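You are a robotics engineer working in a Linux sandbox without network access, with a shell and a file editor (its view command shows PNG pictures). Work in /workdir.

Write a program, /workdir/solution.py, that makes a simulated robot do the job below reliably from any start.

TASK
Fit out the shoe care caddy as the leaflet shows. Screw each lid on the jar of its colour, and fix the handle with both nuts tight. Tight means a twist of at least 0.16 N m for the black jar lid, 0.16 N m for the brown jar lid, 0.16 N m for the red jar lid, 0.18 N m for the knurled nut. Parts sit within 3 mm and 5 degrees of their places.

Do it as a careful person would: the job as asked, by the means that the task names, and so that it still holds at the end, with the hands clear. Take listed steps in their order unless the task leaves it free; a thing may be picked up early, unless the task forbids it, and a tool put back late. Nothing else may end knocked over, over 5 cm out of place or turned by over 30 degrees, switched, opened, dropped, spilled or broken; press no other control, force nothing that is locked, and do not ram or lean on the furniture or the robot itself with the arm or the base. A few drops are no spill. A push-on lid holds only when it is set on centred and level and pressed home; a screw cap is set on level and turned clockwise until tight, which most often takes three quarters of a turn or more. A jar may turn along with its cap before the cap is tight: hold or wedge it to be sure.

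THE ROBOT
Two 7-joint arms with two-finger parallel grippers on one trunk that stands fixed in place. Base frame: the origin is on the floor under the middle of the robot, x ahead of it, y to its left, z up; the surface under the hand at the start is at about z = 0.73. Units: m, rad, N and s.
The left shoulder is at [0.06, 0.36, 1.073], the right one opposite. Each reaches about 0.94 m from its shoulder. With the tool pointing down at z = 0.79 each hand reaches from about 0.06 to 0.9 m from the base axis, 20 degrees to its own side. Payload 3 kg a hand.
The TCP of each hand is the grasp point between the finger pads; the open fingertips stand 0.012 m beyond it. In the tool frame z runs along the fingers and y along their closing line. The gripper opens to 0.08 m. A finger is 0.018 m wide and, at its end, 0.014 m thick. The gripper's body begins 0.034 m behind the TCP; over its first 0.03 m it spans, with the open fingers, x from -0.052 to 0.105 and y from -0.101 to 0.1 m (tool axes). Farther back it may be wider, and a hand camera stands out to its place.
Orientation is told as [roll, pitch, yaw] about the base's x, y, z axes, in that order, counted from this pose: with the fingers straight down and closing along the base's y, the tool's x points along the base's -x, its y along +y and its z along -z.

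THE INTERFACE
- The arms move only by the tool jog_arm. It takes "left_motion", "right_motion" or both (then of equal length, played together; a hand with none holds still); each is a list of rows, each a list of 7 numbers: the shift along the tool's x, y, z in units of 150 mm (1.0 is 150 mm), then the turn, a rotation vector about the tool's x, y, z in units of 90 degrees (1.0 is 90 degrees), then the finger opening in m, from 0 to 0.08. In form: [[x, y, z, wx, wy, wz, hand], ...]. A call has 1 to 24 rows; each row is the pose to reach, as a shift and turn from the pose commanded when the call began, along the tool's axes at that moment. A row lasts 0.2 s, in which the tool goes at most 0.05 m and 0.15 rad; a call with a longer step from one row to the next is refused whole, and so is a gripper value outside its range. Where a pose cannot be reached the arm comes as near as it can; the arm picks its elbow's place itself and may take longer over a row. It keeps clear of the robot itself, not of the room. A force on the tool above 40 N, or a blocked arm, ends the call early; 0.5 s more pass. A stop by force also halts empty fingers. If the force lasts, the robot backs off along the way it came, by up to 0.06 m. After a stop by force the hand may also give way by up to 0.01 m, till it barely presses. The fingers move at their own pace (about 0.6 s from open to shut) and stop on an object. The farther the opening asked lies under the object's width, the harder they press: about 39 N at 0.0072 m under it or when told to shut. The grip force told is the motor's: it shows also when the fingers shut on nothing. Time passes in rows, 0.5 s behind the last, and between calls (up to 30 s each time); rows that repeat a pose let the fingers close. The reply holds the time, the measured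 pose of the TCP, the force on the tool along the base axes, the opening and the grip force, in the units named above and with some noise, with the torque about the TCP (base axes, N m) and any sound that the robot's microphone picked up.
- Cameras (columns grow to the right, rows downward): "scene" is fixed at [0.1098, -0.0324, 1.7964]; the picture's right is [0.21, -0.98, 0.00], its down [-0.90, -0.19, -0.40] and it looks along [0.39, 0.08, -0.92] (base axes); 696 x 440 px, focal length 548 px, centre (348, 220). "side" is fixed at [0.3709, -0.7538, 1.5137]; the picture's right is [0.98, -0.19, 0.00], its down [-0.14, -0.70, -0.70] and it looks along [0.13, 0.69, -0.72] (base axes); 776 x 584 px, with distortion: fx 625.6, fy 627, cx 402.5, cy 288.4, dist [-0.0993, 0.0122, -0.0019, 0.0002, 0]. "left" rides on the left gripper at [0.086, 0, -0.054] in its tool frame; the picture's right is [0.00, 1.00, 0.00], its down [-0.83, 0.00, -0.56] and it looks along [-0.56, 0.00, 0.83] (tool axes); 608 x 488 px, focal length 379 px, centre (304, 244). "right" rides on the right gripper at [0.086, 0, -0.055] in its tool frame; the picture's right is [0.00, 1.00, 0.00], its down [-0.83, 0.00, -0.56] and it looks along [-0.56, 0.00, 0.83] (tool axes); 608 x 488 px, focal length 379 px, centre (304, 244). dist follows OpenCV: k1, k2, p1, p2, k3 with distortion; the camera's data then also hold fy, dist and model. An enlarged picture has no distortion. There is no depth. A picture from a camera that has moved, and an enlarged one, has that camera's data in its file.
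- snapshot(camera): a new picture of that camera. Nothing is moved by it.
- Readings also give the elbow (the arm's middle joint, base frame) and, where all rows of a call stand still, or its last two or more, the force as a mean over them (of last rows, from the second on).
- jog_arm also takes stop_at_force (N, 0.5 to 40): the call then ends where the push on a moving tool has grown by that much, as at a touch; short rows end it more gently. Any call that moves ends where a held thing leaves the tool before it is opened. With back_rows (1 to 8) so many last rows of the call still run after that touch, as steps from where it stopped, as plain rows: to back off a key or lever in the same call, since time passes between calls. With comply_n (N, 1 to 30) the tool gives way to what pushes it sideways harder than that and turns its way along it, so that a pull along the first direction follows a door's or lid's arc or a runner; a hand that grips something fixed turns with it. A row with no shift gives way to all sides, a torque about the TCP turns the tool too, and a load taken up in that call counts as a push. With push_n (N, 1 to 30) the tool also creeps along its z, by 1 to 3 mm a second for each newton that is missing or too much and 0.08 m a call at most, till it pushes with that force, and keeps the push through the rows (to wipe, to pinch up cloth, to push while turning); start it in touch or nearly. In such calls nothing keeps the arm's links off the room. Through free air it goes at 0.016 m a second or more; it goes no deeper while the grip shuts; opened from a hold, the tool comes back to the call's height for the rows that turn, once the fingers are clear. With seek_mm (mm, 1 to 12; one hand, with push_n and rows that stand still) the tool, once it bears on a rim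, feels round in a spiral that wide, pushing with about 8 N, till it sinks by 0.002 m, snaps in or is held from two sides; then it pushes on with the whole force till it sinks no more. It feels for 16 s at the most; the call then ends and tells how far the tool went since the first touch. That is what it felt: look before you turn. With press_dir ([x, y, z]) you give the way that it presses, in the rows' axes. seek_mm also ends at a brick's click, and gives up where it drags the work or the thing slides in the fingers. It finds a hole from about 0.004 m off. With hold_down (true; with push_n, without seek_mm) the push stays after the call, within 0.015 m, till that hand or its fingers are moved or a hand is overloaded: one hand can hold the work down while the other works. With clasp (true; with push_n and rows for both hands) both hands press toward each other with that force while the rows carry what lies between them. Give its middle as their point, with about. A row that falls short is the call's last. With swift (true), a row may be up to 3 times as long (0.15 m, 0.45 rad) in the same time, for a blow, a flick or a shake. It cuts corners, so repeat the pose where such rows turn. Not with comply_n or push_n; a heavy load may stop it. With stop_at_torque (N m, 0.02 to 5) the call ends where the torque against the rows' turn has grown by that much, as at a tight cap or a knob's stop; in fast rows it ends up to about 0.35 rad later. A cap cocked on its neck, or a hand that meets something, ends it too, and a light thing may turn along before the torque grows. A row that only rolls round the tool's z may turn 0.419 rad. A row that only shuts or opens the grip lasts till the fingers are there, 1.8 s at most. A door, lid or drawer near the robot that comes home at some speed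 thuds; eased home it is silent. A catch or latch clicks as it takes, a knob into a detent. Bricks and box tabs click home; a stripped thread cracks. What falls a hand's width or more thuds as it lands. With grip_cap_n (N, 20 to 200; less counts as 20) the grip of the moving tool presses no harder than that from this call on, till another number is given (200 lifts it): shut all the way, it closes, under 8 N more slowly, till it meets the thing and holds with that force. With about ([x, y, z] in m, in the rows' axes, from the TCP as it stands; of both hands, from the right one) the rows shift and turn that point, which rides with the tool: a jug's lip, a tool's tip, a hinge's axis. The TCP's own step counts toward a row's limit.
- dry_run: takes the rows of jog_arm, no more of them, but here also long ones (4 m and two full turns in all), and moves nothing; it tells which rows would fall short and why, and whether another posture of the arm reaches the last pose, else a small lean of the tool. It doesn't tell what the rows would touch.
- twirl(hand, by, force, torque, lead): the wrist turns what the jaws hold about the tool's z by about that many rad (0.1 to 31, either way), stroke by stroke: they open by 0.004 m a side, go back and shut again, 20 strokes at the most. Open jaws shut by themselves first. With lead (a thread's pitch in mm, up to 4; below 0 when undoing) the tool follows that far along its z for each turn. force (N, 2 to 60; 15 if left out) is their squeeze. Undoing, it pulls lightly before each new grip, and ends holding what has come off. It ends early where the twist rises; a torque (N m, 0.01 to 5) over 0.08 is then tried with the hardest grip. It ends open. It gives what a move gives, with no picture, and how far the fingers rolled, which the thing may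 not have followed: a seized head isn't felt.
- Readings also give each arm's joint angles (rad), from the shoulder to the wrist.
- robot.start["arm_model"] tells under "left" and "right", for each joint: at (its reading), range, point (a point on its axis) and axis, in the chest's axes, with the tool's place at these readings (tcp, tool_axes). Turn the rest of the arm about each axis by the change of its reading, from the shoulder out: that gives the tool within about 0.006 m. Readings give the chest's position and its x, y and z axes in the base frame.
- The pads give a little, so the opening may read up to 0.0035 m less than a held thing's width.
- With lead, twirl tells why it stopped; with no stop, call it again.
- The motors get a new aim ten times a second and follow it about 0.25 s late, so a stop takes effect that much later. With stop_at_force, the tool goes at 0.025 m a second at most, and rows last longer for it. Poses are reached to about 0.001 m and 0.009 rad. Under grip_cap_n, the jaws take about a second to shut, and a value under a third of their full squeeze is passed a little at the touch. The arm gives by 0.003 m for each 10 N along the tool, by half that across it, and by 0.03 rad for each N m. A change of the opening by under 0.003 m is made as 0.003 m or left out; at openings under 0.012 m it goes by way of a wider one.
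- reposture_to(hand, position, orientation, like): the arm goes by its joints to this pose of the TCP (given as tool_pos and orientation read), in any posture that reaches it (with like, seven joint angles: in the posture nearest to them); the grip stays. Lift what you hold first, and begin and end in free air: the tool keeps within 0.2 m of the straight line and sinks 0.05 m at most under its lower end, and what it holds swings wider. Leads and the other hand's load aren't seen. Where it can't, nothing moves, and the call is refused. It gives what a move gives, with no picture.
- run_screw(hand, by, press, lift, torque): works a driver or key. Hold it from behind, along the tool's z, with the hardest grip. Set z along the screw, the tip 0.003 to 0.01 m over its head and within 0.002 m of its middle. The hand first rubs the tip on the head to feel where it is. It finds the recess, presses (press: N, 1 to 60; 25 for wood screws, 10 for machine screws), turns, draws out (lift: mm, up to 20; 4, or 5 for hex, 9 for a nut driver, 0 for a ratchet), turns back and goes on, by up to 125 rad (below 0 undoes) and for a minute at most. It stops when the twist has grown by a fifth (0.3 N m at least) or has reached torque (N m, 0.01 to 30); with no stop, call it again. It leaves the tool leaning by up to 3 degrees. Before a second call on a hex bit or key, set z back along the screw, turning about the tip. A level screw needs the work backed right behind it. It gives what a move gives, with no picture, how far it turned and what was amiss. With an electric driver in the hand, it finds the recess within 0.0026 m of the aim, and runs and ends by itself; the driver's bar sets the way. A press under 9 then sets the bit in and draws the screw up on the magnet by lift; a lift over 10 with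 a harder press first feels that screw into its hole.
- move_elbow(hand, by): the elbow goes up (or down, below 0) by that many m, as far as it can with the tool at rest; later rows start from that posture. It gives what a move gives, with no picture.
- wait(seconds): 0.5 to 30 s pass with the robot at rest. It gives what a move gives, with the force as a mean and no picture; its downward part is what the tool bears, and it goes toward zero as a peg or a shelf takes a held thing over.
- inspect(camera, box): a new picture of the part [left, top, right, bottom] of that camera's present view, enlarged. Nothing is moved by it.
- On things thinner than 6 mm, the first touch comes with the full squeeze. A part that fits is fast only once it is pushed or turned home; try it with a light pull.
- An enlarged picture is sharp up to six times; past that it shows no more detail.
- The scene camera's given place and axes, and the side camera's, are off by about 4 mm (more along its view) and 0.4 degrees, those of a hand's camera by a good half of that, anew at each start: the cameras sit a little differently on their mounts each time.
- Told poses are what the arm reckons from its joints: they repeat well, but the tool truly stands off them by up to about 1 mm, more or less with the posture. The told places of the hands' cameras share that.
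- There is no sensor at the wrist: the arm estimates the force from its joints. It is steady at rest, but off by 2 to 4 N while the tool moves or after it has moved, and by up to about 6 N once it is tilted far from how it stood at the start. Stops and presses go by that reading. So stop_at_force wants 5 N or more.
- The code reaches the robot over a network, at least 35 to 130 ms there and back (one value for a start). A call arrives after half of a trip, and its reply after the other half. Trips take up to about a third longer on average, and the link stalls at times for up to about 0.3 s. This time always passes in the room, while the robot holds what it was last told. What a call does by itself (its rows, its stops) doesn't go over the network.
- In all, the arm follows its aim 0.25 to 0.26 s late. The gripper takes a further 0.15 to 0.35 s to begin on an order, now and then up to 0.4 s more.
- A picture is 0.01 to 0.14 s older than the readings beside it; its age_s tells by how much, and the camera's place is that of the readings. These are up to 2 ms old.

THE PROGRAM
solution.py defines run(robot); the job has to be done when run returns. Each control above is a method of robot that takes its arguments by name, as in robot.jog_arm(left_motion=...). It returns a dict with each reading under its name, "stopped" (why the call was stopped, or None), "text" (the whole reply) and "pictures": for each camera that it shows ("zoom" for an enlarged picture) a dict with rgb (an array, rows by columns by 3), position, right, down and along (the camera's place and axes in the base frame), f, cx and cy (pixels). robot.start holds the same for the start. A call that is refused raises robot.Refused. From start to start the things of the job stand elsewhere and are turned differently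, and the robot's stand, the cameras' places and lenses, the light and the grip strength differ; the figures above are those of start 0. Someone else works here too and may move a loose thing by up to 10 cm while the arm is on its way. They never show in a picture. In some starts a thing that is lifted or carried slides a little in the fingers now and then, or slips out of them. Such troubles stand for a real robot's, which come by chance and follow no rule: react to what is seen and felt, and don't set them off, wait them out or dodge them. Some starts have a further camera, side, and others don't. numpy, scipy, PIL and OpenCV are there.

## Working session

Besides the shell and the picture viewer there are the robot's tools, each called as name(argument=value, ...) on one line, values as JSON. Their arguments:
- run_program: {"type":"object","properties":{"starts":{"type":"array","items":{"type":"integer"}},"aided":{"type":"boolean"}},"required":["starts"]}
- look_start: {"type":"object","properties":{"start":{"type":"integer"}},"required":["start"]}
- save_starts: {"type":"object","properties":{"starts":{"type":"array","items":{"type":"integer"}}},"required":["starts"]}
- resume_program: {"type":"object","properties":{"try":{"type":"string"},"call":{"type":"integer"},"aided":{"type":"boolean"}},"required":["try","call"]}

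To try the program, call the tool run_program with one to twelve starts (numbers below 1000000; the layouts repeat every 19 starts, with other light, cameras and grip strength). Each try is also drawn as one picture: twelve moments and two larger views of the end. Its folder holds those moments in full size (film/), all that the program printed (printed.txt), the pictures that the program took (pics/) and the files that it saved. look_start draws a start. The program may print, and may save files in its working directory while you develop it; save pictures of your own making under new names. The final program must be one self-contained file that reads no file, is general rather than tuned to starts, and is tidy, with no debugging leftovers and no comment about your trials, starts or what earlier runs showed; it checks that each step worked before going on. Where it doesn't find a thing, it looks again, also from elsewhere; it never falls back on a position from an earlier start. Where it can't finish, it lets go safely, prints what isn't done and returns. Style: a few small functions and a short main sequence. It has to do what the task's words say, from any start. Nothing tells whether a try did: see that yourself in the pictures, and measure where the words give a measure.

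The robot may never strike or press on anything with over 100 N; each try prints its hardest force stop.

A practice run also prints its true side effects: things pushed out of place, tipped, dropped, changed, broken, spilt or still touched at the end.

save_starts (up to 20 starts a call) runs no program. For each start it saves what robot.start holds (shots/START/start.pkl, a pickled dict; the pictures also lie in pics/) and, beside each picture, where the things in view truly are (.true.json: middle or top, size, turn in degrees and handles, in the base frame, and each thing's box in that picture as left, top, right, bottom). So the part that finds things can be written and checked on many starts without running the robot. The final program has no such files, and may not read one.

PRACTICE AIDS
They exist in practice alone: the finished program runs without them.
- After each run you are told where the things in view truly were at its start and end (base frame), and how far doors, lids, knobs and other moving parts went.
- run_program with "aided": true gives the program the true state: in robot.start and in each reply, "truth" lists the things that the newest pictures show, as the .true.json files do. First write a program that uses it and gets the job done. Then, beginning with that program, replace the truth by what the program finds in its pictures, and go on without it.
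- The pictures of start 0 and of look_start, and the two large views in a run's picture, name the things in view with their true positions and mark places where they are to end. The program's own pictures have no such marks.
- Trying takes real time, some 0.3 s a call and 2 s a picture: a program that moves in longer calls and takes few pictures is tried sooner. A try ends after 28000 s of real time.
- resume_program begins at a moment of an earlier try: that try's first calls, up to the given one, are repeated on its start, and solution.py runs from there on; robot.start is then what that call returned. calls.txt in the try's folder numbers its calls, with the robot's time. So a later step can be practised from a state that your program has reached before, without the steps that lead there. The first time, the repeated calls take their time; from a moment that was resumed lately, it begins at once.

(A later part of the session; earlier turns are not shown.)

```bash
cd /workdir; cat src/a_arm.py src/b_shapes.py src/c_parts.py
```

```text
import collections
import contextlib
import copy
import functools
import itertools

import cv2
import numpy as np
from scipy.ndimage import maximum_filter
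from scipy.optimize import least_squares
from scipy.spatial.transform import Rotation

UP = np.array([0.0, 0.0, 1.0])
DOWN = np.diag([-1.0, 1.0, -1.0])
TOP = 0.741


class Trouble(Exception):
    """A step did not work out."""


def first(items):
    return items[0]


def turn(vector):
    return cv2.Rodrigues(np.asarray(vector, float))[0]


def turn_of(matrix):
    return Rotation.from_matrix(matrix).as_rotvec()


def unit(v):
    return v / np.maximum(np.linalg.norm(v, axis=-1, keepdims=True), 1e-12)


def pose(position, rotation=np.eye(3)):
    T = np.eye(4)
    T[:3, :3], T[:3, 3] = rotation, position
    return T


def place(T, points):
    return np.asarray(points, float) @ T[:3, :3].T + T[:3, 3]


def inv(T):
    return pose(-T[:3, :3].T @ T[:3, 3], T[:3, :3].T)


def moved(T, shift):
    return pose(T[:3, 3] + shift, T[:3, :3])


def about(point, vector):
    """The motion that turns things about a point."""
    return pose(point - turn(vector) @ point, turn(vector))


def tilt(T):
    return np.arccos(np.clip(T[2, 2], -1, 1))


def levelled(T, point):
    """The pose set upright, turned about one of its own points."""
    return about(place(T, point), unit(np.cross(T[:3, 2], UP)) * tilt(T)) @ T


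def heading(T):
    """The yaw of a tool pose."""
    return np.arctan2(-T[0, 1], T[1, 1])


def downward(yaw, pitch=0.0):
    """Tool axes with the fingers down; pitch turns the camera's view towards the vertical."""
    return turn(UP * yaw) @ turn([0, pitch, 0]) @ DOWN


class Arm:
    def __init__(self, robot, side):
        self.robot, self.side = robot, side
        model = robot.start["arm_model"][side]
        chest = pose(robot.start["chest position"], np.array(robot.start["chest axes"]).T)
        self.q0, self.range = np.array(model["at"]), np.array(model["range"])
        self.points = place(chest, model["point"])
        self.axes = unit(np.array(model["axis"]) @ chest[:3, :3].T)
        self.tool0 = chest @ pose(model["tcp"], np.array(model["tool_axes"]).T)
        self.sign = np.sign(self.axes[0, 2])
        self.jaws, self.offset = 0.08, np.eye(4)
        self.read(robot.start)

    def read(self, reply):
        self.reply = reply
        angles = Rotation.from_euler("xyz", reply[self.side + "_orientation"])
        self.told = pose(reply[self.side + "_tool_pos"], angles.as_matrix() @ DOWN)
        self.T = self.aim = self.told @ self.offset
        self.q = np.array(reply[self.side + "_joint angles"])
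        self.opening = reply[self.side + "_opening"]
        self.force = np.array(reply[self.side + "_force"])
        return reply

    def chain(self, q):
        T, points, axes = np.eye(4), [], []
        for point, axis, angle in zip(self.points, self.axes, q - self.q0):
            points.append(place(T, point))
            axes.append(T[:3, :3] @ axis)
            R = turn(axis * angle)
            T = T @ pose(point - R @ point, R)
        return T @ self.tool0, np.array(points), np.array(axes)

    def posture(self, goal):
        """Joint angles for a tool pose and how awkward they are (inf: out of reach).

        The elbow stays up; where the arm has to fold too far, it swings to the robot's right."""
        offset = goal[:3, 3] - self.points[0]
        if np.linalg.norm(offset - 0.21 * goal[:3, 2]) > 0.81:
            return self.q, np.inf
        bearing = np.arctan2(offset[1], offset[0])
        low, high = self.range[:, 0] + 0.12, self.range[:, 1] - 0.12
        low[3], high[3] = 0.6, self.range[3, 1] - 0.03
        roll = (self.sign * (bearing - heading(goal)) - low[6] + 0.28) % (2 * np.pi) + low[6] - 0.28
        near = np.clip((0.32 - np.hypot(*offset[:2])) / 0.1, 0, 1)
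        rest = np.array([self.sign * bearing, 0.0, 0.0, 2.2, 0.0, 1.0, roll])
        rest += near * np.array([0.6 * self.sign, -0.9, -0.8 * self.sign, 0.5, -0.6 * self.sign, 0, 0])
        weight = np.array([0.3, 0.02, 1.0, 0.02, 0.5, 0.02, 0.02])

        def misses(q):
            T = self.chain(q)[0]
            return np.r_[300 * (T[:3, 3] - goal[:3, 3]), 100 * turn_of(T[:3, :3] @ goal[:3, :3].T), weight * (q - rest)]

        def slopes(q):
            T, points, axes = self.chain(q)
            return np.vstack([300 * np.cross(axes, T[:3, 3] - points).T, 100 * axes.T, np.diag(weight)])

        fit = least_squares(misses, np.clip(rest, low + 0.01, high - 0.01), slopes, bounds=(low, high), max_nfev=60)
        if np.linalg.norm(fit.fun[:6]) > 0.3:
            return fit.x, np.inf
        room = np.minimum(fit.x - low, high - fit.x)
        return fit.x, np.linalg.norm(fit.fun[6:]) + np.sum(np.clip(0.25 - room, 0, None)) + near

    def jog(self, goals, jaws=None, step=0.04, angle=0.14, rest=0, exact=False, **options):
        """Straight moves through tool poses, with one opening or one for each; returns why the arm stopped, if it did.

        The moves count from where the tool is; if `exact`, from where it was told to be, which differs under load."""
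        goals = np.reshape(goals, (-1, 4, 4))
        path = [(self.aim if exact else self.T, self.jaws)]
        for goal, self.jaws in zip(goals, np.broadcast_to(self.jaws if jaws is None else jaws, len(goals)).tolist()):
            start = path[-1][0]
            shift, swing = goal[:3, 3] - start[:3, 3], turn_of(goal[:3, :3] @ start[:3, :3].T)
            count = int(np.ceil(max(np.linalg.norm(shift) / step, np.linalg.norm(swing) / angle, 1)))
            path += [(pose(start[:3, 3] + shift * s, turn(swing * s) @ start[:3, :3]), self.jaws) for s in np.arange(1, count + 1) / count]
        path += [path[-1]] * rest
        aim = self.aim @ inv(path[0][0]) @ path[-1][0]
        for begin in range(0, len(path) - 1, 24):
            rows = [(inv(path[begin][0]) @ T, opening) for T, opening in path[begin + 1:begin + 25]]
            rows = [[*(T[:3, 3] / 0.15).tolist(), *(turn_of(T[:3, :3]) / (np.pi / 2)).tolist(), opening] for T, opening in rows]
            if self.read(self.robot.jog_arm(**{self.side + "_motion": rows}, **options))["stopped"]:
                return self.reply["stopped"]
        self.aim = pose(aim[:3, 3], turn(turn_of(aim[:3, :3])))
        return None

    def swing(self, goal):
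        """Go to a pose in free air by the joints, ending in the planned posture."""
        q, cost = self.posture(goal)
        if not np.isfinite(cost):
            raise Trouble(f"the {self.side} hand cannot reach {goal[:3, 3].round(3)}")
        angles = Rotation.from_matrix(goal[:3, :3] @ DOWN).as_euler("xyz")
        self.read(self.robot.reposture_to(hand=self.side, position=goal[:3, 3].tolist(), orientation=angles.tolist(), like=q.tolist()))

    def arc(self, goal):
        """Tool poses from here to a goal, the way round that the joints allow."""
        end = self.posture(goal)[0]
        return [self.T, *(self.chain(self.q + share * (end - self.q))[0] for share in np.arange(1, 24) / 24), goal]


# ---------------------------------------------------------------- shapes (mm in, metres out)

def outline(length, width, radius=0.0):
    """A rectangle with rounded corners, anticlockwise; with the full radius, a circle."""
    count = 1 if radius == 0 else 12 if radius > 23 else 8 if radius > 7 else 4
    angles = (np.arange(4 * count) + 0.5) * np.pi / (2 * count)
    ways = np.c_[np.cos(angles), np.sin(angles)]
    return np.sign(ways) * [length / 2 - radius, width / 2 - radius] + ways * radius / np.cos(np.pi / (4 * count))


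def disc(diameter):
    return outline(diameter, diameter, diameter / 2)


def at_height(points, z, at=(0, 0)):
    return np.c_[points + at, np.full(len(points), z)] / 1000


class Solid:
    """A convex body through outlines that lie one over the other."""

    def __init__(self, *levels):
        after = np.roll(np.arange(len(levels[0])), -1)
        bands = [unit(np.cross(low[after] - low, high - low)) for low, high in zip(levels, levels[1:])]
        faces = [np.tile(-UP, (len(after), 1)), *bands, np.tile(UP, (len(after), 1))]
        self.corners = np.vstack(levels)
        self.normals = np.unique(np.vstack(faces).round(5), axis=0)
        self.offsets = (self.corners @ self.normals.T).max(0)
        self.middle = self.corners.mean(0)
        self.radius = np.linalg.norm(self.corners - self.middle, axis=1).max()
        self.edges = [edge for level, under, over in zip(levels, faces, faces[1:]) for edge in zip(level, level[after], under, over)]
        self.edges += [edge for low, high, band in zip(levels, levels[1:], bands)
                       for edge in zip(low[after], high[after], band, band[after])]

    def distance(self, points):
        return (points @ self.normals.T - self.offsets).max(-1)

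    def hides(self, points, eye):
        depth = points @ self.normals.T - self.offsets + 0.0002
        slope = (eye - points) @ self.normals.T
        cross = -depth / np.where(np.abs(slope) < 1e-9, 1e-9, slope)
        enter, leave = np.where(slope < -1e-9, cross, 0).max(1), np.where(slope >= -1e-9, cross, 1).min(1)
        return np.maximum(enter, 0) < np.minimum(leave, 1)


def prism(low, z0, z1, at=(0, 0), high=None):
    return Solid(at_height(low, z0, at), at_height(low if high is None else high, z1, at))


def turned(*profile):
    """A round body from pairs of diameter and height."""
    return Solid(*(at_height(disc(profile[1][0]) * diameter / profile[1][0], z) for diameter, z in profile))


def box(x0, x1, y0, y1, z0, z1):
    return prism(outline(abs(x1 - x0), abs(y1 - y0)), z0, z1, ((x0 + x1) / 2, (y0 + y1) / 2))


def ring(points, z, at=(0, 0), facing=1):
    """A line drawn on a face that looks up (1), down (-1) or outwards (0)."""
    corners = at_height(points, z, at)
    ends = np.roll(corners, -1, 0)
    normals = unit(np.cross(ends - corners, UP)) if facing == 0 else np.tile(UP * facing, (len(corners), 1))
    return list(zip(corners, ends, normals, normals))


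class Shape:
    """Solids and the points along their edges. `plain` solids hide and obstruct, but show no clean edge.

    Its colour is taken at the `crown`: the middle of its top, or so many mm `under` that."""

    def __init__(self, solids, rings=(), plain=(), spacing=0.003, under=0):
        self.solids = [*solids, *plain]
        rows = []
        for owner, edges in [(solid, solid.edges) for solid in self.solids] + [(None, line) for line in rings]:
            for a, b, one, other in edges:
                count = max(1, round(np.linalg.norm(b - a) / spacing))
                points = a + (np.arange(count)[:, None] + 0.5) / count * (b - a)
                clean = np.full(count, owner not in plain and np.linalg.norm(b - a) > 0.0005)
                for solid in solids:
                    clean &= (solid.distance(points) > 0.00005) | (solid is owner) | (owner is None)
                rows.append(np.c_[points, np.tile(np.r_[unit(b - a), one, other], (count, 1)), clean])
        rows = np.vstack(rows)
        corners = np.vstack([solid.corners for solid in self.solids])
        self.cloud = np.vstack([corners, rows[np.unique((rows[:, :3] / 0.004).round(), axis=0, return_index=True)[1], :3]])
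        self.points, self.tangents, self.one, self.other = np.split(rows[rows[:, 12] > 0, :12], 4, axis=1)
        self.sharp = np.sum(self.one * self.other, 1) < 0.85
        self.sharp |= np.all(self.one == self.other, 1)
        self.low, self.high = corners.min(0), corners.max(0)
        self.middle = (self.low + self.high) / 2
        self.radius = np.linalg.norm(corners - self.middle, axis=1).max()
        self.core = np.array([solid.middle for solid in self.solids])
        self.top = self.cloud[self.cloud[:, 2] > self.high[2] - 0.001]
        self.crown = at_height(disc(14 - under), 1000 * self.high[2] - under)[::2]

    def gap(self, points, limit):
        """How far the nearest of the points stays outside, up to `limit`."""
        points = points[np.all((points > self.low - limit) & (points < self.high + limit), 1)]
        return min([limit] + [solid.distance(points).min() for solid in self.solids if len(points)])

    def hides(self, points, eye):
        hidden = np.zeros(len(points), bool)
        rays = unit(points - eye)
        for solid in self.solids:
            near = ~hidden & (np.linalg.norm(np.cross(rays, solid.middle - eye), axis=1) < solid.radius)
            hidden[near] = solid.hides(points[near], eye)
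        return hidden

    def contour(self, eye):
        """Indices of the edge points that show from a place given in the shape's own frame."""
        one, other = (np.sum(normals * (eye - self.points), 1) > 0 for normals in (self.one, self.other))
        index = np.flatnonzero((one != other) | (one & self.sharp))
        return index[~self.hides(self.points[index], eye)]


def caddy_shape():
    """Origin under its middle, x to the back, y to the left."""
    solids, plain = [box(7.3, 62.6, 30.5, 35.5, 8, 39.5)], [box(-71.2, 71.2, -151.2, 151.2, 0, 8)]
    for side in (-1, 1):
        end = (0, side * 143.4)
        solids += [box(side * 62.6, side * 71.2, -135.6, 135.6, 0, 40), prism(outline(142.4, 15.6), 0, 40, end),
                   prism(outline(67.2, 15.6), 40, 75.2, end, outline(37.4, 15.6)),
                   prism(outline(37.4, 15.6), 75.2, 118.2, end, outline(30, 15.6)), prism(disc(5.6), 118.2, 142.2, end)]
        solids += [box(x - 1.5, x + 1.5, side * 131.6, side * 135.6, 8, 38) for x in (-0.4, 8.4)]
    solids += [box(-62.6, -58.6, y + rib - 1.5, y + rib + 1.5, 8, 38) for y in (-69, 0, 69) for rib in (-4.4, 4.4)]
    return Shape(solids, plain=plain, spacing=0.004)


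@functools.cache
def fingers(opening):
    """Both fingers in the tool frame; the opening in whole mm."""
    solids = []
    for side in (-1, 1):
        slabs = [at_height(outline(width, thick), z, (0, side * (opening + thick) / 2))
                 for z, width, thick in ((-34, 21, 26), (-9, 18, 17), (TIP * 1000, 18, 14))]
        solids += [Solid(*slabs[:2]), Solid(*slabs[1:])]
    return Shape(solids)


TIP = 0.012
PALM = Shape([Solid(*(at_height(outline(*size), z) for z, size in ((-105, (64, 204, 20)), (-64, (48, 206, 20)), (-34, (38, 204, 18))))),
              box(-52, -25, -20, 20, -85, -47), box(74, 110, -13, 13, -85, -47), box(25, 80, -6, 6, -95, -68),
              prism(disc(100), -310, -105)], spacing=0.005)
CADDY = caddy_shape()
LONG = Shape([prism(outline(5, 269.5), 0, 44)]
             + [box(-6.4, -2.5, y + rib - 1.4, y + rib + 1.4, 0, 30) for y in (-69, 0, 69) for rib in (-4.4, 4.4)])
SHORT = Shape([prism(outline(62.6, 5), 0, 44)], spacing=0.002)
JAR = Shape([turned((51, 0), (54.7, 2.2), (54.7, 35.7)), prism(disc(49), 35.7, 50)],
            [ring(disc(43.6), 50), ring(disc(54.8), 6, facing=0), ring(disc(54.8), 32, facing=0)])
LID = Shape([turned((56.3, 0), (54, 13.9))], [ring(disc(51.5), 0, facing=-1)])
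SPONGE = Shape([prism(outline(56, 56, 8.5), 0, 48)], [ring(outline(56, 56, 8.5), 22.5, facing=0)])
SQUEEZED = Shape([prism(outline(56, 36.5, 8.5), 0, 48)], [ring(outline(56, 36.5, 8.5), 22.5, facing=0)])
BRUSH = Shape([Solid(*(at_height(outline(48 - cut, 156 - cut, 18 - cut / 2), z) for z, cut in ((24, 0), (41, 0), (45, 8))))],
              plain=[prism(outline(40, 144, 14), 0, 24)])
BLOCK = Shape([prism(outline(48.2, 94), 0, 44)], [ring(disc(12.8), 44, (0, y)) for y in (-33, 0, 33)])
DAUBER = Shape([turned((8.6, 0), (11.6, 2), (11.6, 72)), turned((6, 66.2), (22.7, 74.5), (22.7, 81))], plain=[prism(disc(21), 81, 96)],
               spacing=0.002, under=6)
HANDLE = Shape([prism(outline(25.8, 310.6), 0, 14)], [ring(disc(7.6), 7 + 7 * up, (0, y), up) for y in (-143.4, 143.4) for up in (-1, 1)])
NUT = Shape([turned((25.2, 5.7), (25.2, 14.4), (22, 16)), prism(disc(14.6), 0, 5.7)], [ring(disc(6.2), 16), ring(disc(6.2), 0, facing=-1)],
            spacing=0.002)
BOARD = Shape([box(-214, 106, -390, 390, -11, 0)], spacing=0.004)
RACKS = Shape([box(-194, -166, -355, -205, 0, 25), box(-112, -78, -302, -192, 0, 13), box(-138, -112, -110, -88, 0, 13), box(-138, -112, 88, 110, 0, 13)])
WALLS = [box(170, 600, -900, 900, 530, 900), box(-600, 600, 580, 900, -11, 900)]
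ROOM = Shape([prism(outline(240, 540), -11, 260, (280, 215), outline(90, 540) + [75, 0]), *WALLS], spacing=0.1)
TABLE = Shape([box(-260, 600, -900, 640, -60, -11), *WALLS], spacing=0.1)
TINTS = {"black": (-0.15, 0.28), "brown": (0.25, -0.02), "red": (0.85, 0.35), "sponge": (-0.7, 0.87), "nut": (0.08, -0.8)}
Hold = collections.namedtuple("Hold", "cost T width gape")


def from_above(height, width, yaws=(0,), leans=(0,), shifts=((0, 0),)):
    """Holds with the fingertips reaching down to this height on a part."""
    return [Hold(2 * abs(lean) + np.hypot(x, y) / 50, pose([x / 1000, y / 1000, height / 1000 + TIP * np.cos(lean) + 0.009 * abs(np.sin(lean))],
                                                           downward(yaw, lean)), width / 1000, (width + 14) / 1000)
            for yaw in yaws for lean in leans for x, y in shifts]


def all_round(axis, width, *centres):
    """Holds from every side that close along the part's x, y or z axis (0, 1, 2) on one of these points.

    The fingertips reach well past the point, just past it, or with a corner only."""
    frames = [turn(np.cross([0, 1, 0], np.eye(3)[axis]) * np.pi / 2) @ downward(yaw, lean)
              for yaw in (0, np.pi) for lean in np.arange(24) * np.pi / 12]
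    return [Hold(1 + 0.004 * np.hypot(*centre[:2]) + 0.05 * (10 - bite + abs(side)),
                 pose(np.array(centre) / 1000, R) @ pose([side / 1000, 0, bite / 1000 - TIP]), width / 1000, (width + 8) / 1000)
            for centre in centres for R in frames for side, bite in ((0, 10), (0, 5), (0, 1.5), (8, 1), (-8, 1))]


class Part:
    """A thing to be fitted. It looks the same after a turn by 1 / `sides`, and belongs at `spot` in the caddy's frame.

    One of its `holds` takes it to `drop` mm over that spot, or till it touches; the `spare` ones serve when it lies badly.
    It counts as in place within `slack` mm, and as seen where more than the share `proof` of its edges show."""

    def __init__(self, name, shape, sides, spot, drop, slack, holds, spare, on=None):
        self.name, self.shape, self.sides, self.holds, self.spare, self.on = name, shape, sides, holds, spare, on
        self.tint = TINTS.get(name.split()[0])
        self.turns = [pose([0, 0, 0], turn(UP * 2 * np.pi * k / sides)) for k in range(sides)]
        if shape in (SHORT, HANDLE):
            self.turns += [about(shape.middle, [np.pi, 0, 0]) @ S for S in self.turns]
        self.spot, self.drop, self.slack = pose(np.array(spot) / 1000), drop / 1000, slack / 1000
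        self.T, self.sure, self.inside = None, False, False
        self.proof = 0.5 if shape is DAUBER else 0.62


def kit():
    """The parts in the order of the leaflet."""
    across, leans, along = (np.pi / 2,), (0, -0.2, 0.2, -0.4, 0.4), [(0, 0), (0, -12), (0, 12)]

    def bar(width, height, z, *ys):
        return all_round(0, width, *((0, y, z) for y in ys)) + all_round(2, height, *((0, y, height / 2) for y in ys))

    jars = [Part(f"{colour} jar", JAR, 24, (-30.5, y, 8), 4, 5, from_above(41, 49, leans=leans),
                 all_round(1, 55, (0, 0, 12), (0, 0, 27)) + all_round(2, 50, (22, 0, 25)))
            for colour, y in (("black", 103.5), ("brown", 34.5), ("red", -34.5))]
    block = Part("dauber block", BLOCK, 2, (34.5, 85.5, 8), 9, 1.5, from_above(36, 48, across, leans, along), bar(48, 44, 22, 0, 25))
    return [Part("long divider", LONG, 1, (4, 0, 8), -1.5, 2.5, from_above(32, 5, (np.pi / 2, -np.pi / 2)),
                 bar(5, 44, 8, -100, -35, 35, 100) + bar(5, 44, 38, 0) + all_round(0, 5, *((0, y, 36) for y in (-100, -35, 35, 100)))),
            *(Part("short divider", SHORT, 2, (-30.5, y, 8), -1.5, 2.5,
                   from_above(30, 5, (0,), (0, -0.15, 0.15), [(x, 0) for x in (0, -8, -14, 8, 14)]),
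                   all_round(0, 63, (0, 0, 10), (0, 0, 22)) + all_round(2, 44, (0, 0, 22), (20, 0, 22))
                   + all_round(1, 5, (0, 0, 8), (22, 0, 8), (22, 0, 22))) for y in (69, 0, -69)),
            *jars,
            *(Part(jar.name.replace("jar", "lid"), LID, 36, 1000 * jar.spot[:3, 3] + 38.7 * UP, 3.5, 1.8, from_above(7.5, 55),
                   all_round(1, 55, (0, 0, 7)) + all_round(2, 14, (22, 0, 7)), jar) for jar in jars),
            Part("sponge", SPONGE, 4, (-30.5, -103.5, 8), 7, 1.8, from_above(38, 56, leans=leans), all_round(1, 56, (0, 0, 16), (0, 0, 32))),
            Part("brush", BRUSH, 2, (34.5, -52.5, 8), 11, 1.8, from_above(34, 48, across, leans, along), bar(48, 45, 33, 0, 40)),
            block,
            *(Part(f"{colour} dauber", DAUBER, 24, (34.5, y, 20), -1.5, 2.2, from_above(72, 22, leans=leans),
                   all_round(1, 22, (0, 0, 78)) + all_round(1, 12, (0, 0, 25), (0, 0, 55)), block)
              for colour, y in (("black", 118.5), ("brown", 85.5), ("red", 52.5))),
            Part("handle", HANDLE, 2, (0, 0, 118.2), -1.5, 3, from_above(2, 26, across, leans), bar(26, 14, 7, 0, 60)),
            *(Part("nut", NUT, 24, (0, y, 132.2), 6.5, 3, from_above(5, 25), all_round(1, 25, (0, 0, 10), (0, 0, 13.5)) + all_round(2, 16, (0, 0, 8)))
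              for y in (143.4, -143.4))]
```

```bash
cd /workdir; cat src/d_vision.py src/e_hand.py
```

```text
# ---------------------------------------------------------------- seeing

MOUNT = pose([0.086, 0, -0.0547], Rotation.from_matrix([[0, -0.8266, -0.5628], [1, 0, 0], [0, -0.5628, 0.8266]]).as_matrix())


class View:
    """A picture with the pose of its camera; `screens` are shapes with poses that may hide things in it.

    `former` is an earlier view from the same pose, if there is one."""

    def __init__(self, picture, correction=np.eye(4), screens=(), wood=(0, 0)):
        axes = Rotation.from_matrix(np.c_[picture["right"], picture["down"], picture["along"]]).as_matrix()
        self.told = pose(picture["position"], axes)
        self.T = self.told @ correction
        self.f, self.centre = picture["f"], np.array([picture["cx"], picture["cy"]]) - 0.5
        self.size = np.array(picture["rgb"].shape[1::-1])
        self.levels = [cv2.GaussianBlur(picture["rgb"].astype(np.float32), (0, 0), 0.7)]
        self.screens, self.wood, self.former = list(screens), wood, None

    def on_tool(self, screens):
        """The same view, with further screens, in the frame of the hand that carries the camera."""
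        view, back = copy.copy(self), MOUNT @ inv(self.told)
        view.T, view.screens = back @ self.T, [(shape, back @ T) for shape, T in self.screens + screens]
        return view

    def pixels(self, points):
        local = place(inv(self.T), points)
        return self.centre + self.f * local[..., :2] / np.maximum(local[..., 2:], 1e-4)

    def sample(self, pixels, level=0):
        while len(self.levels) <= level:
            self.levels.append(cv2.pyrDown(self.levels[-1]))
        grid = np.clip(pixels / 2 ** level, -9, 9999).reshape(len(pixels), -1, 2).astype(np.float32)
        values = cv2.remap(self.levels[level], grid, None, cv2.INTER_CUBIC, borderMode=cv2.BORDER_REPLICATE)
        return values.reshape(*pixels.shape[:-1], 3)

    def tints(self, points):
        """Log ratios of red and of blue to green, less those of the wooden board."""
        logs = np.log(np.maximum(self.sample(self.pixels(points)), 0) + 4)
        return logs[..., ::2] - logs[..., 1:2] - np.float32(self.wood)

    def shows(self, points, others=()):
        pixels = self.pixels(points)
        seen = np.all((pixels > 4) & (pixels < self.size - 5), 1)
        for shape, T in [*self.screens, *others]:
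            seen[seen] = ~shape.hides(place(inv(T), points[seen]), place(inv(T), self.T[:3, 3]))
        return seen

    def edges(self, points, tangents, reach):
        """Look across predicted edges, about `reach` metres far, for the picture's own.

        Gives for each the plane through the camera and the edge found (its normal in the camera's axes)
        and how plain that edge is (0 to 1)."""
        pixels = self.pixels(points)
        along = unit(self.pixels(points + 1e-4 * tangents) - pixels)
        across = along[:, ::-1] * [-1, 1]
        span = max(reach * self.f / np.median(place(inv(self.T), points)[:, 2]), 1.2)
        level = int(np.clip(np.log2(span / 3), 0, 4))
        step = 2 ** level * (0.5 if span < 4 else 1)
        offsets = np.arange(-np.ceil(1.6 * span / step) - 2, np.ceil(1.6 * span / step) + 3) * step
        beside = np.array([-2, -1, 0, 1, 2]) * 2 ** level * 1.2
        values = self.sample(pixels[:, None, None] + offsets[:, None, None] * across[:, None, None]
                             + beside[:, None] * along[:, None, None], level)
        profile = values.mean(2)
        slope = np.linalg.norm(profile[:, 2:] - profile[:, :-2], axis=2) * 2 ** level / (2 * step)
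        askew = np.linalg.norm(values[:, 2:-2, 3:].mean(2) - values[:, 2:-2, :2].mean(2), axis=2) / 3.6
        before, peak, after, offsets = slope[:, :-2], slope[:, 1:-1], slope[:, 2:], offsets[2:-2]
        plain = peak ** 2 / (peak ** 2 + 4 * askew ** 2 + 3.0 ** 2) * (peak >= before) * (peak >= after)
        plain *= np.sqrt(peak / (peak.max(1, keepdims=True) + 1e-6))
        pick = np.arange(len(points)), np.argmax(plain * np.exp(-0.5 * (offsets / span) ** 2), 1)
        bend = np.minimum(before[pick] - 2 * peak[pick] + after[pick], -1e-6)
        away = offsets[pick[1]] + step * np.clip(0.5 * (before[pick] - after[pick]) / bend, -1, 1)
        found = (pixels + away[:, None] * across - self.centre) / self.f
        return np.c_[across, -np.sum(across * found, 1)], plain[pick]


def observe(shape, T, view, reach, others=()):
    """Edge points of a shape (in its own frame) and what the view shows for them; None if hardly any is in view."""
    index = shape.contour(place(inv(T), view.T[:3, 3]))
    index = index[view.shows(place(T, shape.points[index]), others)]
    if len(index) < 6:
        return None
    return shape.points[index], *view.edges(place(T, shape.points[index]), shape.tangents[index] @ T[:3, :3].T, reach)


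def fit(shape, guess, views, reach, spread, others=(), mount=None, hinge=None):
    """The pose near `guess` at which the shape's edges lie on those in the views, and the share of them that do.

    `spread` tells how far off the guess may be in place and in turn about the shape's point `hinge` (two numbers, or six).
    With `mount`, the like for the camera on its hand, the views are corrected as well."""
    T, share, slip, hinge = guess, 0.0, np.zeros(6), shape.middle if hinge is None else hinge
    stiffness = 1 / np.r_[np.repeat(spread, 6 // len(spread)), np.repeat(mount or (1e-9, 1e-9), 3)] ** 2
    for reach in np.geomspace(reach, 0.0004, 3 + int(1.5 * np.log2(reach / 0.0004))):
        seen = [(view, *found) for view in views for found in [observe(shape, T, view, reach, others)] if found]
        if not seen:
            return T, 0.0
        points, lines, plain = (np.concatenate([found[column] for found in seen]) for column in (1, 2, 3))
        for _ in range(4):
            local = np.vstack([place(inv(view.T) @ T, spots) for view, spots, *_ in seen])
            planes = np.vstack([normals @ view.T[:3, :3].T for view, _, normals, _ in seen])
            noise = np.hypot(0.5 * local[:, 2] / np.hstack([np.full(len(spots), view.f) for view, spots, *_ in seen]), 0.00012)
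            miss = np.sum(lines * local, 1)
            slopes = np.c_[planes, np.cross((points - hinge) @ T[:3, :3].T, planes), -lines, np.cross(lines, local)]
            weight = plain / (1 + (miss / np.maximum(0.6 * reach, 1.5 * noise)) ** 2) ** 2 / np.maximum(noise, reach / 2) ** 2 / 4
            gone = np.r_[place(T, hinge) - place(guess, hinge), turn_of(T[:3, :3] @ guess[:3, :3].T), slip]
            step = -np.linalg.solve(slopes.T @ (slopes * weight[:, None]) + np.diag(stiffness), slopes.T @ (weight * miss) + stiffness * gone)
            T, slip = moved(about(place(T, hinge), step[3:6]) @ T, step[:3]), slip + step[6:]
            for view in views if mount else ():
                view.T = view.T @ pose(step[6:9], turn(step[9:]))
        share = np.mean(np.minimum(1.5 * plain, 1) * np.exp(-0.5 * (miss / (2 * noise)) ** 2))
    return T, share


def refit(shape, guess, views, firm, free, others=(), hinge=None):
    """Fit with the `firm` spread, unless the `free` one makes the edges agree plainly better."""
    near, far = (fit(shape, guess, views, min(2 * spread[0], 0.006), spread, others, hinge=hinge) for spread in (firm, free))
    return far if far[1] > near[1] + (0.15 if shape is DAUBER else 0.07) else near


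# ---------------------------------------------------------------- hands

ALOFT = 0.97
GIVE = 0.00033  # how far the arm yields along the tool, in m per N
PARKED = {"left": pose([0.42, 0.34, 1.25], DOWN), "right": pose([0.33, -0.66, 1.12], DOWN)}


def body(T, opening):
    """A hand as an obstacle."""
    return [(fingers(round(opening * 1000)), T), (PALM, T)]


def clearance(T, opening, obstacles, limit=0.012):
    """How near the hand at this pose comes to the obstacles (shapes with poses)."""
    least = limit
    for mine, _ in body(T, opening):
        for shape, S in obstacles:
            M = inv(T) @ S
            if np.linalg.norm(place(M, shape.middle) - mine.middle) < shape.radius + mine.radius + limit:
                least = shape.gap(place(inv(M), mine.cloud), mine.gap(place(M, shape.cloud), least))
    return least


def vantage(target, distance, yaw, pitch):
    """The tool pose at which the target shows in the picture, clear of the fingers."""
    R = downward(yaw, pitch)
    return pose(target - R @ place(MOUNT, distance * unit(np.array([0, -0.12, 1]))), R)


def back(T, distance):
    return T @ pose([0, 0, -distance])


def at_least(T, height):
    return moved(T, UP * max(height - T[2, 3], 0))


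class Hand(Arm):
    """An arm whose tool pose is kept in step with that of its camera; `held` is the pose of its load in the tool frame."""

    def __init__(self, robot, side):
        super().__init__(robot, side)
        self.correction, self.wood, self.surveyed, self.shunned = np.eye(4), (0, 0), [], []
        self.held, self.width = None, 0.0

    def travel(self, goal, jaws=None):
        """Take the empty hand up, across and down to a pose."""
        if self.T[2, 3] < ALOFT - 0.03 or jaws is not None:
            self.jog(at_least(self.T, ALOFT), jaws)
        try:
            self.swing(at_least(goal, ALOFT))
        except self.robot.Refused:
            self.swing(pose([0.52, self.points[0, 1] / 3, 1.05], DOWN))
            self.swing(at_least(goal, ALOFT))
        if self.reply["stopped"] or self.jog(goal, rest=1):
            raise Trouble(f"the {self.side} arm was stopped on its way: {self.reply['stopped']}")

    def look(self):
        view = View(self.robot.snapshot(camera=self.side)["pictures"][self.side], self.correction, wood=self.wood)
        self.T = view.told @ inv(MOUNT)
        self.offset = inv(self.told) @ self.T
        view.screens = body(self.T, self.opening)[:1]
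        return view

    def look_round(self, target, distance, board):
        """Pictures of a place from the sides that the arm can get to."""
        views, way = [], 1 if self.side == "right" else -1
        for yaw, pitch in ((-1.1, 0), (0, 0.5), (0, 0), (1.2, 0), (2.4, 0.1)):
            options = (vantage(target, distance, way * yaw + extra, share * pitch) for share in (1, 0.5) for extra in (0, -0.3, 0.3))
            goal = next((T for T in options if clearance(T, 0.08, [(ROOM, board)]) > 0 and np.isfinite(self.posture(at_least(T, ALOFT))[1])), None)
            if goal is not None:
                self.travel(at_least(goal, ALOFT - 0.02))
                views.append(self.look())
                views[-1].screens.append((RACKS, board))
        return views

    def look_again(self):
        """The survey's views, taken anew."""
        views = []
        for former in self.surveyed:
            self.travel(former.told @ inv(MOUNT), None if views else 0.08)
            views.append(self.look())
            views[-1].former, views[-1].screens[1:] = former, former.screens[1:]
        return views

    def release(self, opening):
        """Open the fingers; first only just, so that what they held cannot spring aside."""
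        ajar = self.opening + 0.002
        self.jog([self.T] * 3, [ajar, ajar, min(max(opening, ajar + 0.003), 0.08)], rest=1)

    def bearing(self, tare, push):
        """The pose to tell the hand so that it presses straight down with this force; `tare` is its reading in free air."""
        return moved(self.aim, GIVE * (self.force - tare - UP * push))

    def settle(self, goal, within=0.0002):
        """Creep up to a pose till the readings agree with it."""
        for _ in range(3):
            self.jog(goal, rest=1)
            if np.linalg.norm(goal[:3, 3] - self.T[:3, 3]) < within and np.linalg.norm(turn_of(goal[:3, :3] @ self.T[:3, :3].T)) < 10 * within:
                break
```

```bash
cd /workdir; cat src/f_find.py
```

```text
# ---------------------------------------------------------------- finding things

def likeness(tints, tint):
    return np.exp(-np.sum((tints - np.float32(tint)) ** 2, -1) / (2 * 0.25 ** 2))


def grain(image):
    """For each pixel a vector as long as its squared contrast, at twice the angle of its gradient from the first axis."""
    image = np.log(np.maximum(image, 0) + 15)
    first_axis, second_axis = cv2.Sobel(image, -1, 0, 1), cv2.Sobel(image, -1, 1, 0)
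    return np.sum(first_axis ** 2 - second_axis ** 2, 2), 2 * np.sum(first_axis * second_axis, 2)


class Sweep:
    """What the views agree on in space: level grids, one over the other, of edges in eight directions and of tints."""
    CELL, LAYER = 0.003, 0.0055

    def __init__(self, views, low, high):
        self.views, self.low, self.layers = views, np.array(low), []
        self.size = np.ceil((np.array(high) - low)[:2] / self.CELL).astype(int)
        self.grid = np.dstack([*np.mgrid[:2 * self.size[0], :2 * self.size[1]] - 0.5, np.zeros(2 * self.size)]) * self.CELL / 2 + low

    def layer(self, points):
        total, count = np.zeros((8 + len(TINTS), *self.size), np.float32), 0.3
        for view in self.views:
            coarse = points[4::8, 4::8]
            seen = view.shows(coarse.reshape(-1, 3)).reshape(coarse.shape[:2]).astype(np.float32)
            if seen.any():
                seen, tints = cv2.resize(cv2.erode(seen, None), self.size[::-1]), view.tints(points[::2, ::2])
                total += seen * np.array([*self.directions(view, points), *(likeness(tints, tint) for tint in TINTS.values())])
                count = count + seen
        return total / np.maximum(count, 2.3)

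    def volume(self, count):
        """The lowest layers, so many of them."""
        self.layers += [self.layer(self.grid + UP * k * self.LAYER) for k in range(len(self.layers), count)]
        return np.stack(self.layers[:count], 1)

    @staticmethod
    def directions(view, points):
        a, b = grain(view.sample(view.pixels(points)))
        power = np.hypot(a, b) + 1e-6
        strength = power / (power + 0.12) * np.sqrt(power / cv2.dilate(power, np.ones((3, 3))))
        maps = [strength * np.maximum(-(a * np.cos(angle) + b * np.sin(angle)) / power, 0) ** 2 for angle in np.arange(8, dtype=np.float32) * np.pi / 4]
        maps = np.array([cv2.dilate(one, np.ones((4, 4)))[1::2, 1::2] for one in maps])
        return maps - maps.mean(0)

    def votes(self, shape, yaws, tint):
        """For an upright shape turned by each yaw, the cells that speak for it: their grid, layer, x and y, from under its middle."""
        index = shape.contour(shape.middle + UP)
        index = index[np.abs(shape.tangents[index, 2]) < 0.6]
        index = index[np.linspace(0, len(index) - 1, 60).astype(int)]
        points, tangents = np.vstack([shape.points[index], np.repeat(shape.crown, 2 * bool(tint), 0)]), shape.tangents[index]
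        for yaw in yaws:
            T = resting(shape, turn(UP * yaw))
            grids = np.round((np.arctan2(tangents[:, 1], tangents[:, 0]) + yaw) * 8 / np.pi) % 8
            grids = np.r_[grids, [8 + list(TINTS.values()).index(tint) for _ in points[len(index):]]]
            yield T, np.c_[grids, np.round(place(T, points) / [self.CELL, self.CELL, self.LAYER])[:, [2, 0, 1]]].astype(int)

    def search(self, shape, yaws, floors, tint=None):
        """Poses, best first, for an upright shape turned by one of the yaws and standing on one of the lowest layers."""
        rim, (width, length) = int(shape.radius / self.CELL) + 2, self.size
        volume = np.pad(self.volume(floors + 1 + int(shape.high[2] / self.LAYER)), ((0, 0), (0, 1), (rim, rim), (rim, rim)))
        best, which, poses = np.full((floors, *self.size), -99.0, np.float32), np.zeros((floors, *self.size), int), []
        for T, votes in self.votes(shape, yaws, tint):
            score = np.zeros_like(best)
            for grid, z, x, y in votes + [0, 0, rim, rim]:
                score += volume[grid, z:z + floors, x:x + width, y:y + length]
            which[score > best], best = len(poses), np.maximum(best, score)
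            poses.append(T)
        peaks = np.argwhere(best == maximum_filter(best, 5))
        return [moved(poses[which[z, x, y]], self.low + [x * self.CELL, y * self.CELL, z * self.LAYER])
                for z, x, y in peaks[np.argsort(-best[tuple(peaks.T)])[:150]]]


def resting(shape, R):
    """The pose at which a shape so turned rests on the origin."""
    return pose([*-(R @ shape.middle)[:2], -(shape.cloud @ R[2]).min()], R)


def raised(direction):
    """The least turn that makes a direction point up."""
    return turn(unit(np.cross(direction, UP) + [1e-9, 0, 0]) * np.arccos(np.clip(direction[2], -1, 1)))


def spacing(shape, T, others):
    """How far a shape at this pose stays from the nearest of the others, up to 0.01 m; below 0, how deep it enters."""
    def gap(one, other, M):
        return -0.01 if other.gap(place(M, one.core), 0.001) < 0 else other.gap(place(M, one.cloud), 0.01)

    return min([0.01] + [min(gap(shape, other, inv(S) @ T), gap(other, shape, inv(T) @ S)) for other, S in others
                         if np.linalg.norm(place(S, other.middle) - place(T, shape.middle)) < other.radius + shape.radius + 0.01])


def nearest(views, point, others):
    """The views that show a place best."""
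    views = [view for view in views if view.shows(point[None] + UP * 0.01, others[:1])[0]]
    return sorted(views, key=lambda view: np.linalg.norm(view.T[:3, 3] - point))[:10]


def judge(part, guess, views, others):
    """How well edges and colour bear out the part near a guess (0 to 1; less if tilted or in few views), and its pose."""
    views = nearest(views, place(guess, part.shape.middle), others)
    T, share = fit(part.shape, guess, views, 0.005, (0.01, 0.25), others) if len(views) > 1 else (guess, 0.0)
    share, crown = share * min(0.6 + 0.1 * len(views), 1), place(T, part.shape.crown)
    facing = [view for view in views if part.shape in (LID, DAUBER) or unit(view.T[:3, 3] - crown[0]) @ T[:3, 2] > 0.4]
    tints = [view.tints(crown[seen]) for view in facing for seen in [view.shows(crown, others)] if seen.any()]
    if part.tint and tints and part.tint != max(TINTS.values(), key=lambda tint: likeness(np.median(np.vstack(tints), 0), tint)):
        share *= 0.55
    return 0.0 if spacing(part.shape, T, others) < -0.003 else share - min(3 * (1 - T[2, 2]), 0.03), T


def climb(part, best, views, others):
    """Better a judged pose that is nearly right by trying it turned this way and that."""
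    before = 0.3
    while before + 0.02 < best[0] < 0.65:
        before, T = best
        swings = 0.35 * np.array([[0, 0, 0], [1, 0, 0], [-1, 0, 0], [0, 1, 0], [0, -1, 0]])
        best = max([best] + [judge(part, about(place(T, part.shape.middle), swing) @ T, views, others) for swing in swings], key=first)
    if part.shape is LONG and best[0] > 0.4:
        T = levelled(best[1], part.shape.middle) if tilt(best[1]) < 0.2 else best[1]
        flips = [T @ about(0.022 * UP, np.pi * axis) for axis in np.vstack([np.zeros(3), np.eye(3)])]
        best = max([judge(part, T @ pose([x, 0, 0]), views, others) for T in flips for x in (-0.004, 0, 0.004)
                    if T[2, 2] > -0.9], key=first)
    return best


def locate(part, sweep, others):
    """The best score and pose for a part that stands about upright."""
    yaws = np.linspace(0, 2 * np.pi / part.sides, int(np.ceil(2 * np.pi * part.shape.radius / 0.008 / part.sides)), endpoint=False)
    guesses = (T for T in sweep.search(part.shape, yaws, 3, part.tint) if spacing(part.shape, T, others) > -0.006)
    judged = [(0.0, None)]
    for guess in itertools.islice(guesses, 40 if part.shape is SHORT else 12):
        judged.append(judge(part, guess, sweep.views, others))
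        if judged[-1][0] > 0.68:
            return climb(part, judged[-1], sweep.views, others)
    return max((climb(part, best, sweep.views, others) for best in sorted(judged, key=first)[-3:]), key=first)


# ---------------------------------------------------------------- finding what has fallen

def strokes(image):
    """How strong an edge runs through each pixel, for eight directions."""
    a, b = grain(image)
    power, direction = np.sqrt(np.hypot(a, b)), np.round(np.arctan2(-b, a) * 4 / np.pi) % 8
    return np.array([power * (direction == k) for k in range(8)])


def widened(maps, size):
    """Let each direction's map reach to its neighbours, in the picture and in direction."""
    maps = np.maximum(maps, np.maximum(np.roll(maps, 1, 0), np.roll(maps, -1, 0)))
    return np.array([cv2.dilate(one, np.ones((size, size))) for one in maps])


def expected(view, things):
    """The strokes that the view's former self, the known things and the fingers account for."""
    old = np.zeros((8, *view.size[::-1]), np.float32)
    if view.former:
        corners = place(view.T, 0.12 * np.array([[-1, -1, 3], [1, -1, 3], [1, 1, 3], [-1, 1, 3]]))
        warp = cv2.getPerspectiveTransform(*(np.float32(one.pixels(corners)) for one in (view.former, view)))
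        old = strokes(cv2.warpPerspective(view.former.levels[0], warp, view.size.tolist(), borderMode=cv2.BORDER_REPLICATE))
    for k, (shape, T) in enumerate(things):
        index = shape.contour(place(inv(T), view.T[:3, 3]))
        index = index[view.shows(place(T, shape.points[index]), things[:k] + things[k + 1:])]
        for a, b in zip(*(view.pixels(place(T, shape.points[index] + way * shape.tangents[index])) for way in (-0.002, 0.002))):
            cv2.line(old[round(np.arctan2(*(b - a)[::-1]) * 8 / np.pi) % 8], *np.round([a, b]).astype(int).tolist(), 9)
    shape, T = view.screens[0]
    for solid, layer in itertools.product(shape.solids, old):
        cv2.fillConvexPoly(layer, cv2.convexHull(view.pixels(place(T, solid.corners)).round().astype(np.int32)), 9)
    return old


def news(view, things):
    """For eight directions, how many pixels it is to the nearest sharp edge that was not to be expected."""
    now = strokes(view.levels[0])
    power = now.max(0)
    fresh = now > 0.12 + 1.5 * widened(expected(view, things), 5)
    fresh &= (power > 0.8 * cv2.dilate(power, np.ones((3, 3)))) & (power > 1.5 * cv2.GaussianBlur(power, (0, 0), 3))
    _, labels, stats, _ = cv2.connectedComponentsWithStats(np.uint8(fresh.any(0)))
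    maps = np.array([cv2.distanceTransform(1 - one, cv2.DIST_L2, 3) for one in widened(np.uint8(fresh & (stats[labels, 4] > 8)), 1)])
    maps = np.minimum(maps, 99) + np.maximum(4 - np.roll(maps, 4, 0), 0)
    return np.pad(maps[:, 1:-1, 1:-1], ((0, 0), (1, 1), (1, 1)), constant_values=99)


def agreement(shape, R, middles, views, maps, blur):
    """For many turns and places at once, how much of the shape's outline lies within `blur` metres of new edges."""
    index = np.linspace(0, len(shape.points) - 1, min(int(0.4 / blur), len(shape.points))).astype(int)
    total, count = 0, 0
    for view, distances in zip(views, maps):
        M, pixels = np.float32(view.T[:3, :3].T @ R), view.pixels(middles)
        points, tangents, one, other = (M @ np.float32(rows[index].T) for rows in (shape.points - shape.middle, shape.tangents, shape.one, shape.other))
        points += np.float32(place(inv(view.T), middles))[:, :, None]
        one, other = np.sum(one * points, 1) < 0, np.sum(other * points, 1) < 0
        depth = np.maximum(points[:, 2], 0.1)
        rays = points[:, :2] / depth[:, None]
        along = tangents[:, :2] - rays * tangents[:, 2:]
        x, y = (np.clip(view.centre[k] + 0.5 + view.f * rays[:, k], 0, view.size[k] - 1).astype(int) for k in (0, 1))
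        away = distances[np.round(np.arctan2(along[:, 1], along[:, 0]) * (8 / np.pi)).astype(int) % 8, y, x] * depth / view.f
        weight = ((one != other) + 0.5 * (one & other & shape.sharp[index])) * np.hypot(along[:, 0], along[:, 1])
        total += np.sum(weight * np.maximum(1 - away / blur, 0), 1) / (np.sum(weight, 1) + 0.03 * len(index))
        count += np.all((pixels > 0) & (pixels < view.size), 1)
    return total / np.maximum(count, 0.7 * len(views))


def sightings(views, maps, centre, reach, random):
    """Points in space, within reach of a point of the board, that lie on new edges in most views."""
    points, nearest_edges = [], [distances.min(0) for distances in maps]
    for view, distances in zip(views, nearest_edges):
        pixels = np.repeat(np.argwhere(distances < 1)[:, ::-1], 4, 0)
        rays = np.c_[(pixels - view.centre) / view.f, np.ones(len(pixels))] @ view.T[:3, :3].T
        points.append(view.T[:3, 3] + rays * (centre[2] + random.uniform(-0.011, 0.11, (len(rays), 1)) - view.T[2, 3]) / rays[:, 2:])
    points = np.vstack(points)
    points = points[np.linalg.norm((points - centre)[:, :2], axis=1) < reach]
    near = sum(np.exp(-distances[tuple(np.clip(view.pixels(points), 0, view.size - 1).round().astype(int).T[::-1])] / 2)
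               for view, distances in zip(views, nearest_edges))
    return points[np.argsort(-near)[:2000]]


def hunt(shape, views, maps, centre, reach):
    """Scores and poses of every kind that put a shape on the new edges, best first: random ones, bettered by trial."""
    random, half = np.random.default_rng(), shape.high - shape.middle
    points = sightings(views, maps, centre, reach, random)
    if len(points) < 50:
        return []
    R = Rotation.random(20000, random).as_matrix()
    middles = random.choice(points, len(R)) - np.einsum("nij,nj->ni", R, random.choice(shape.points - shape.middle, len(R)))

    def rate(R, middles, blur):
        lowest = middles[:, 2] - (R[:, 2] @ (shape.middle - shape.cloud[::9]).T).max(1) - centre[2]
        return agreement(shape, R, middles, views, maps, blur) * (lowest > -0.013 - blur) * (lowest < 0.1)

    for count, blur, rounds in ((2000, 0.012, 15), (700, 0.006, 40), (200, 0.003, 70)):
        scores = rate(R, middles, blur)
        R, middles, scores = (rows[np.argsort(-scores)[:count]] for rows in (R, middles, scores))
        for _ in range(rounds):
            steps = blur * random.uniform(0.1, 0.7, (count, 1)) * random.normal(size=(2, count, 3))
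            tried = R @ Rotation.from_rotvec(steps[0] / np.sqrt(half @ half - half ** 2)).as_matrix(), middles + 0.7 * steps[1]
            trial = rate(*tried, blur)
            better = trial > scores
            R[better], middles[better], scores[better] = tried[0][better], tried[1][better], trial[better]
    return [(scores[k], pose(middles[k] - R[k] @ shape.middle, R[k])) for k in np.argsort(-scores)]


def distinct(part, guesses):
    """Of scored poses, those that differ from all before them."""
    kept = []
    for score, T in guesses:
        marks = np.array([place(T @ S, [part.shape.low, part.shape.middle, part.shape.high]) for S in part.turns])
        if all(np.abs(marks - other).max((1, 2)).min() > 0.008 for other in kept):
            kept.append(marks[0])
            yield score, T


def turn_over(part, best, views, others):
    """Try a judged pose on the part's other sides too, as they may look much alike."""
    count = 8 if part.sides > 4 else 4
    swings = [turn(UP * 2 * np.pi * k / count) @ [angle, 0, 0] for k in range(count) for angle in np.arange(2, count + 1, 2) * np.pi / count]
    return max([best] + [judge(part, best[1] @ about(part.shape.middle, swing), views, others) for swing in swings], key=first)
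```

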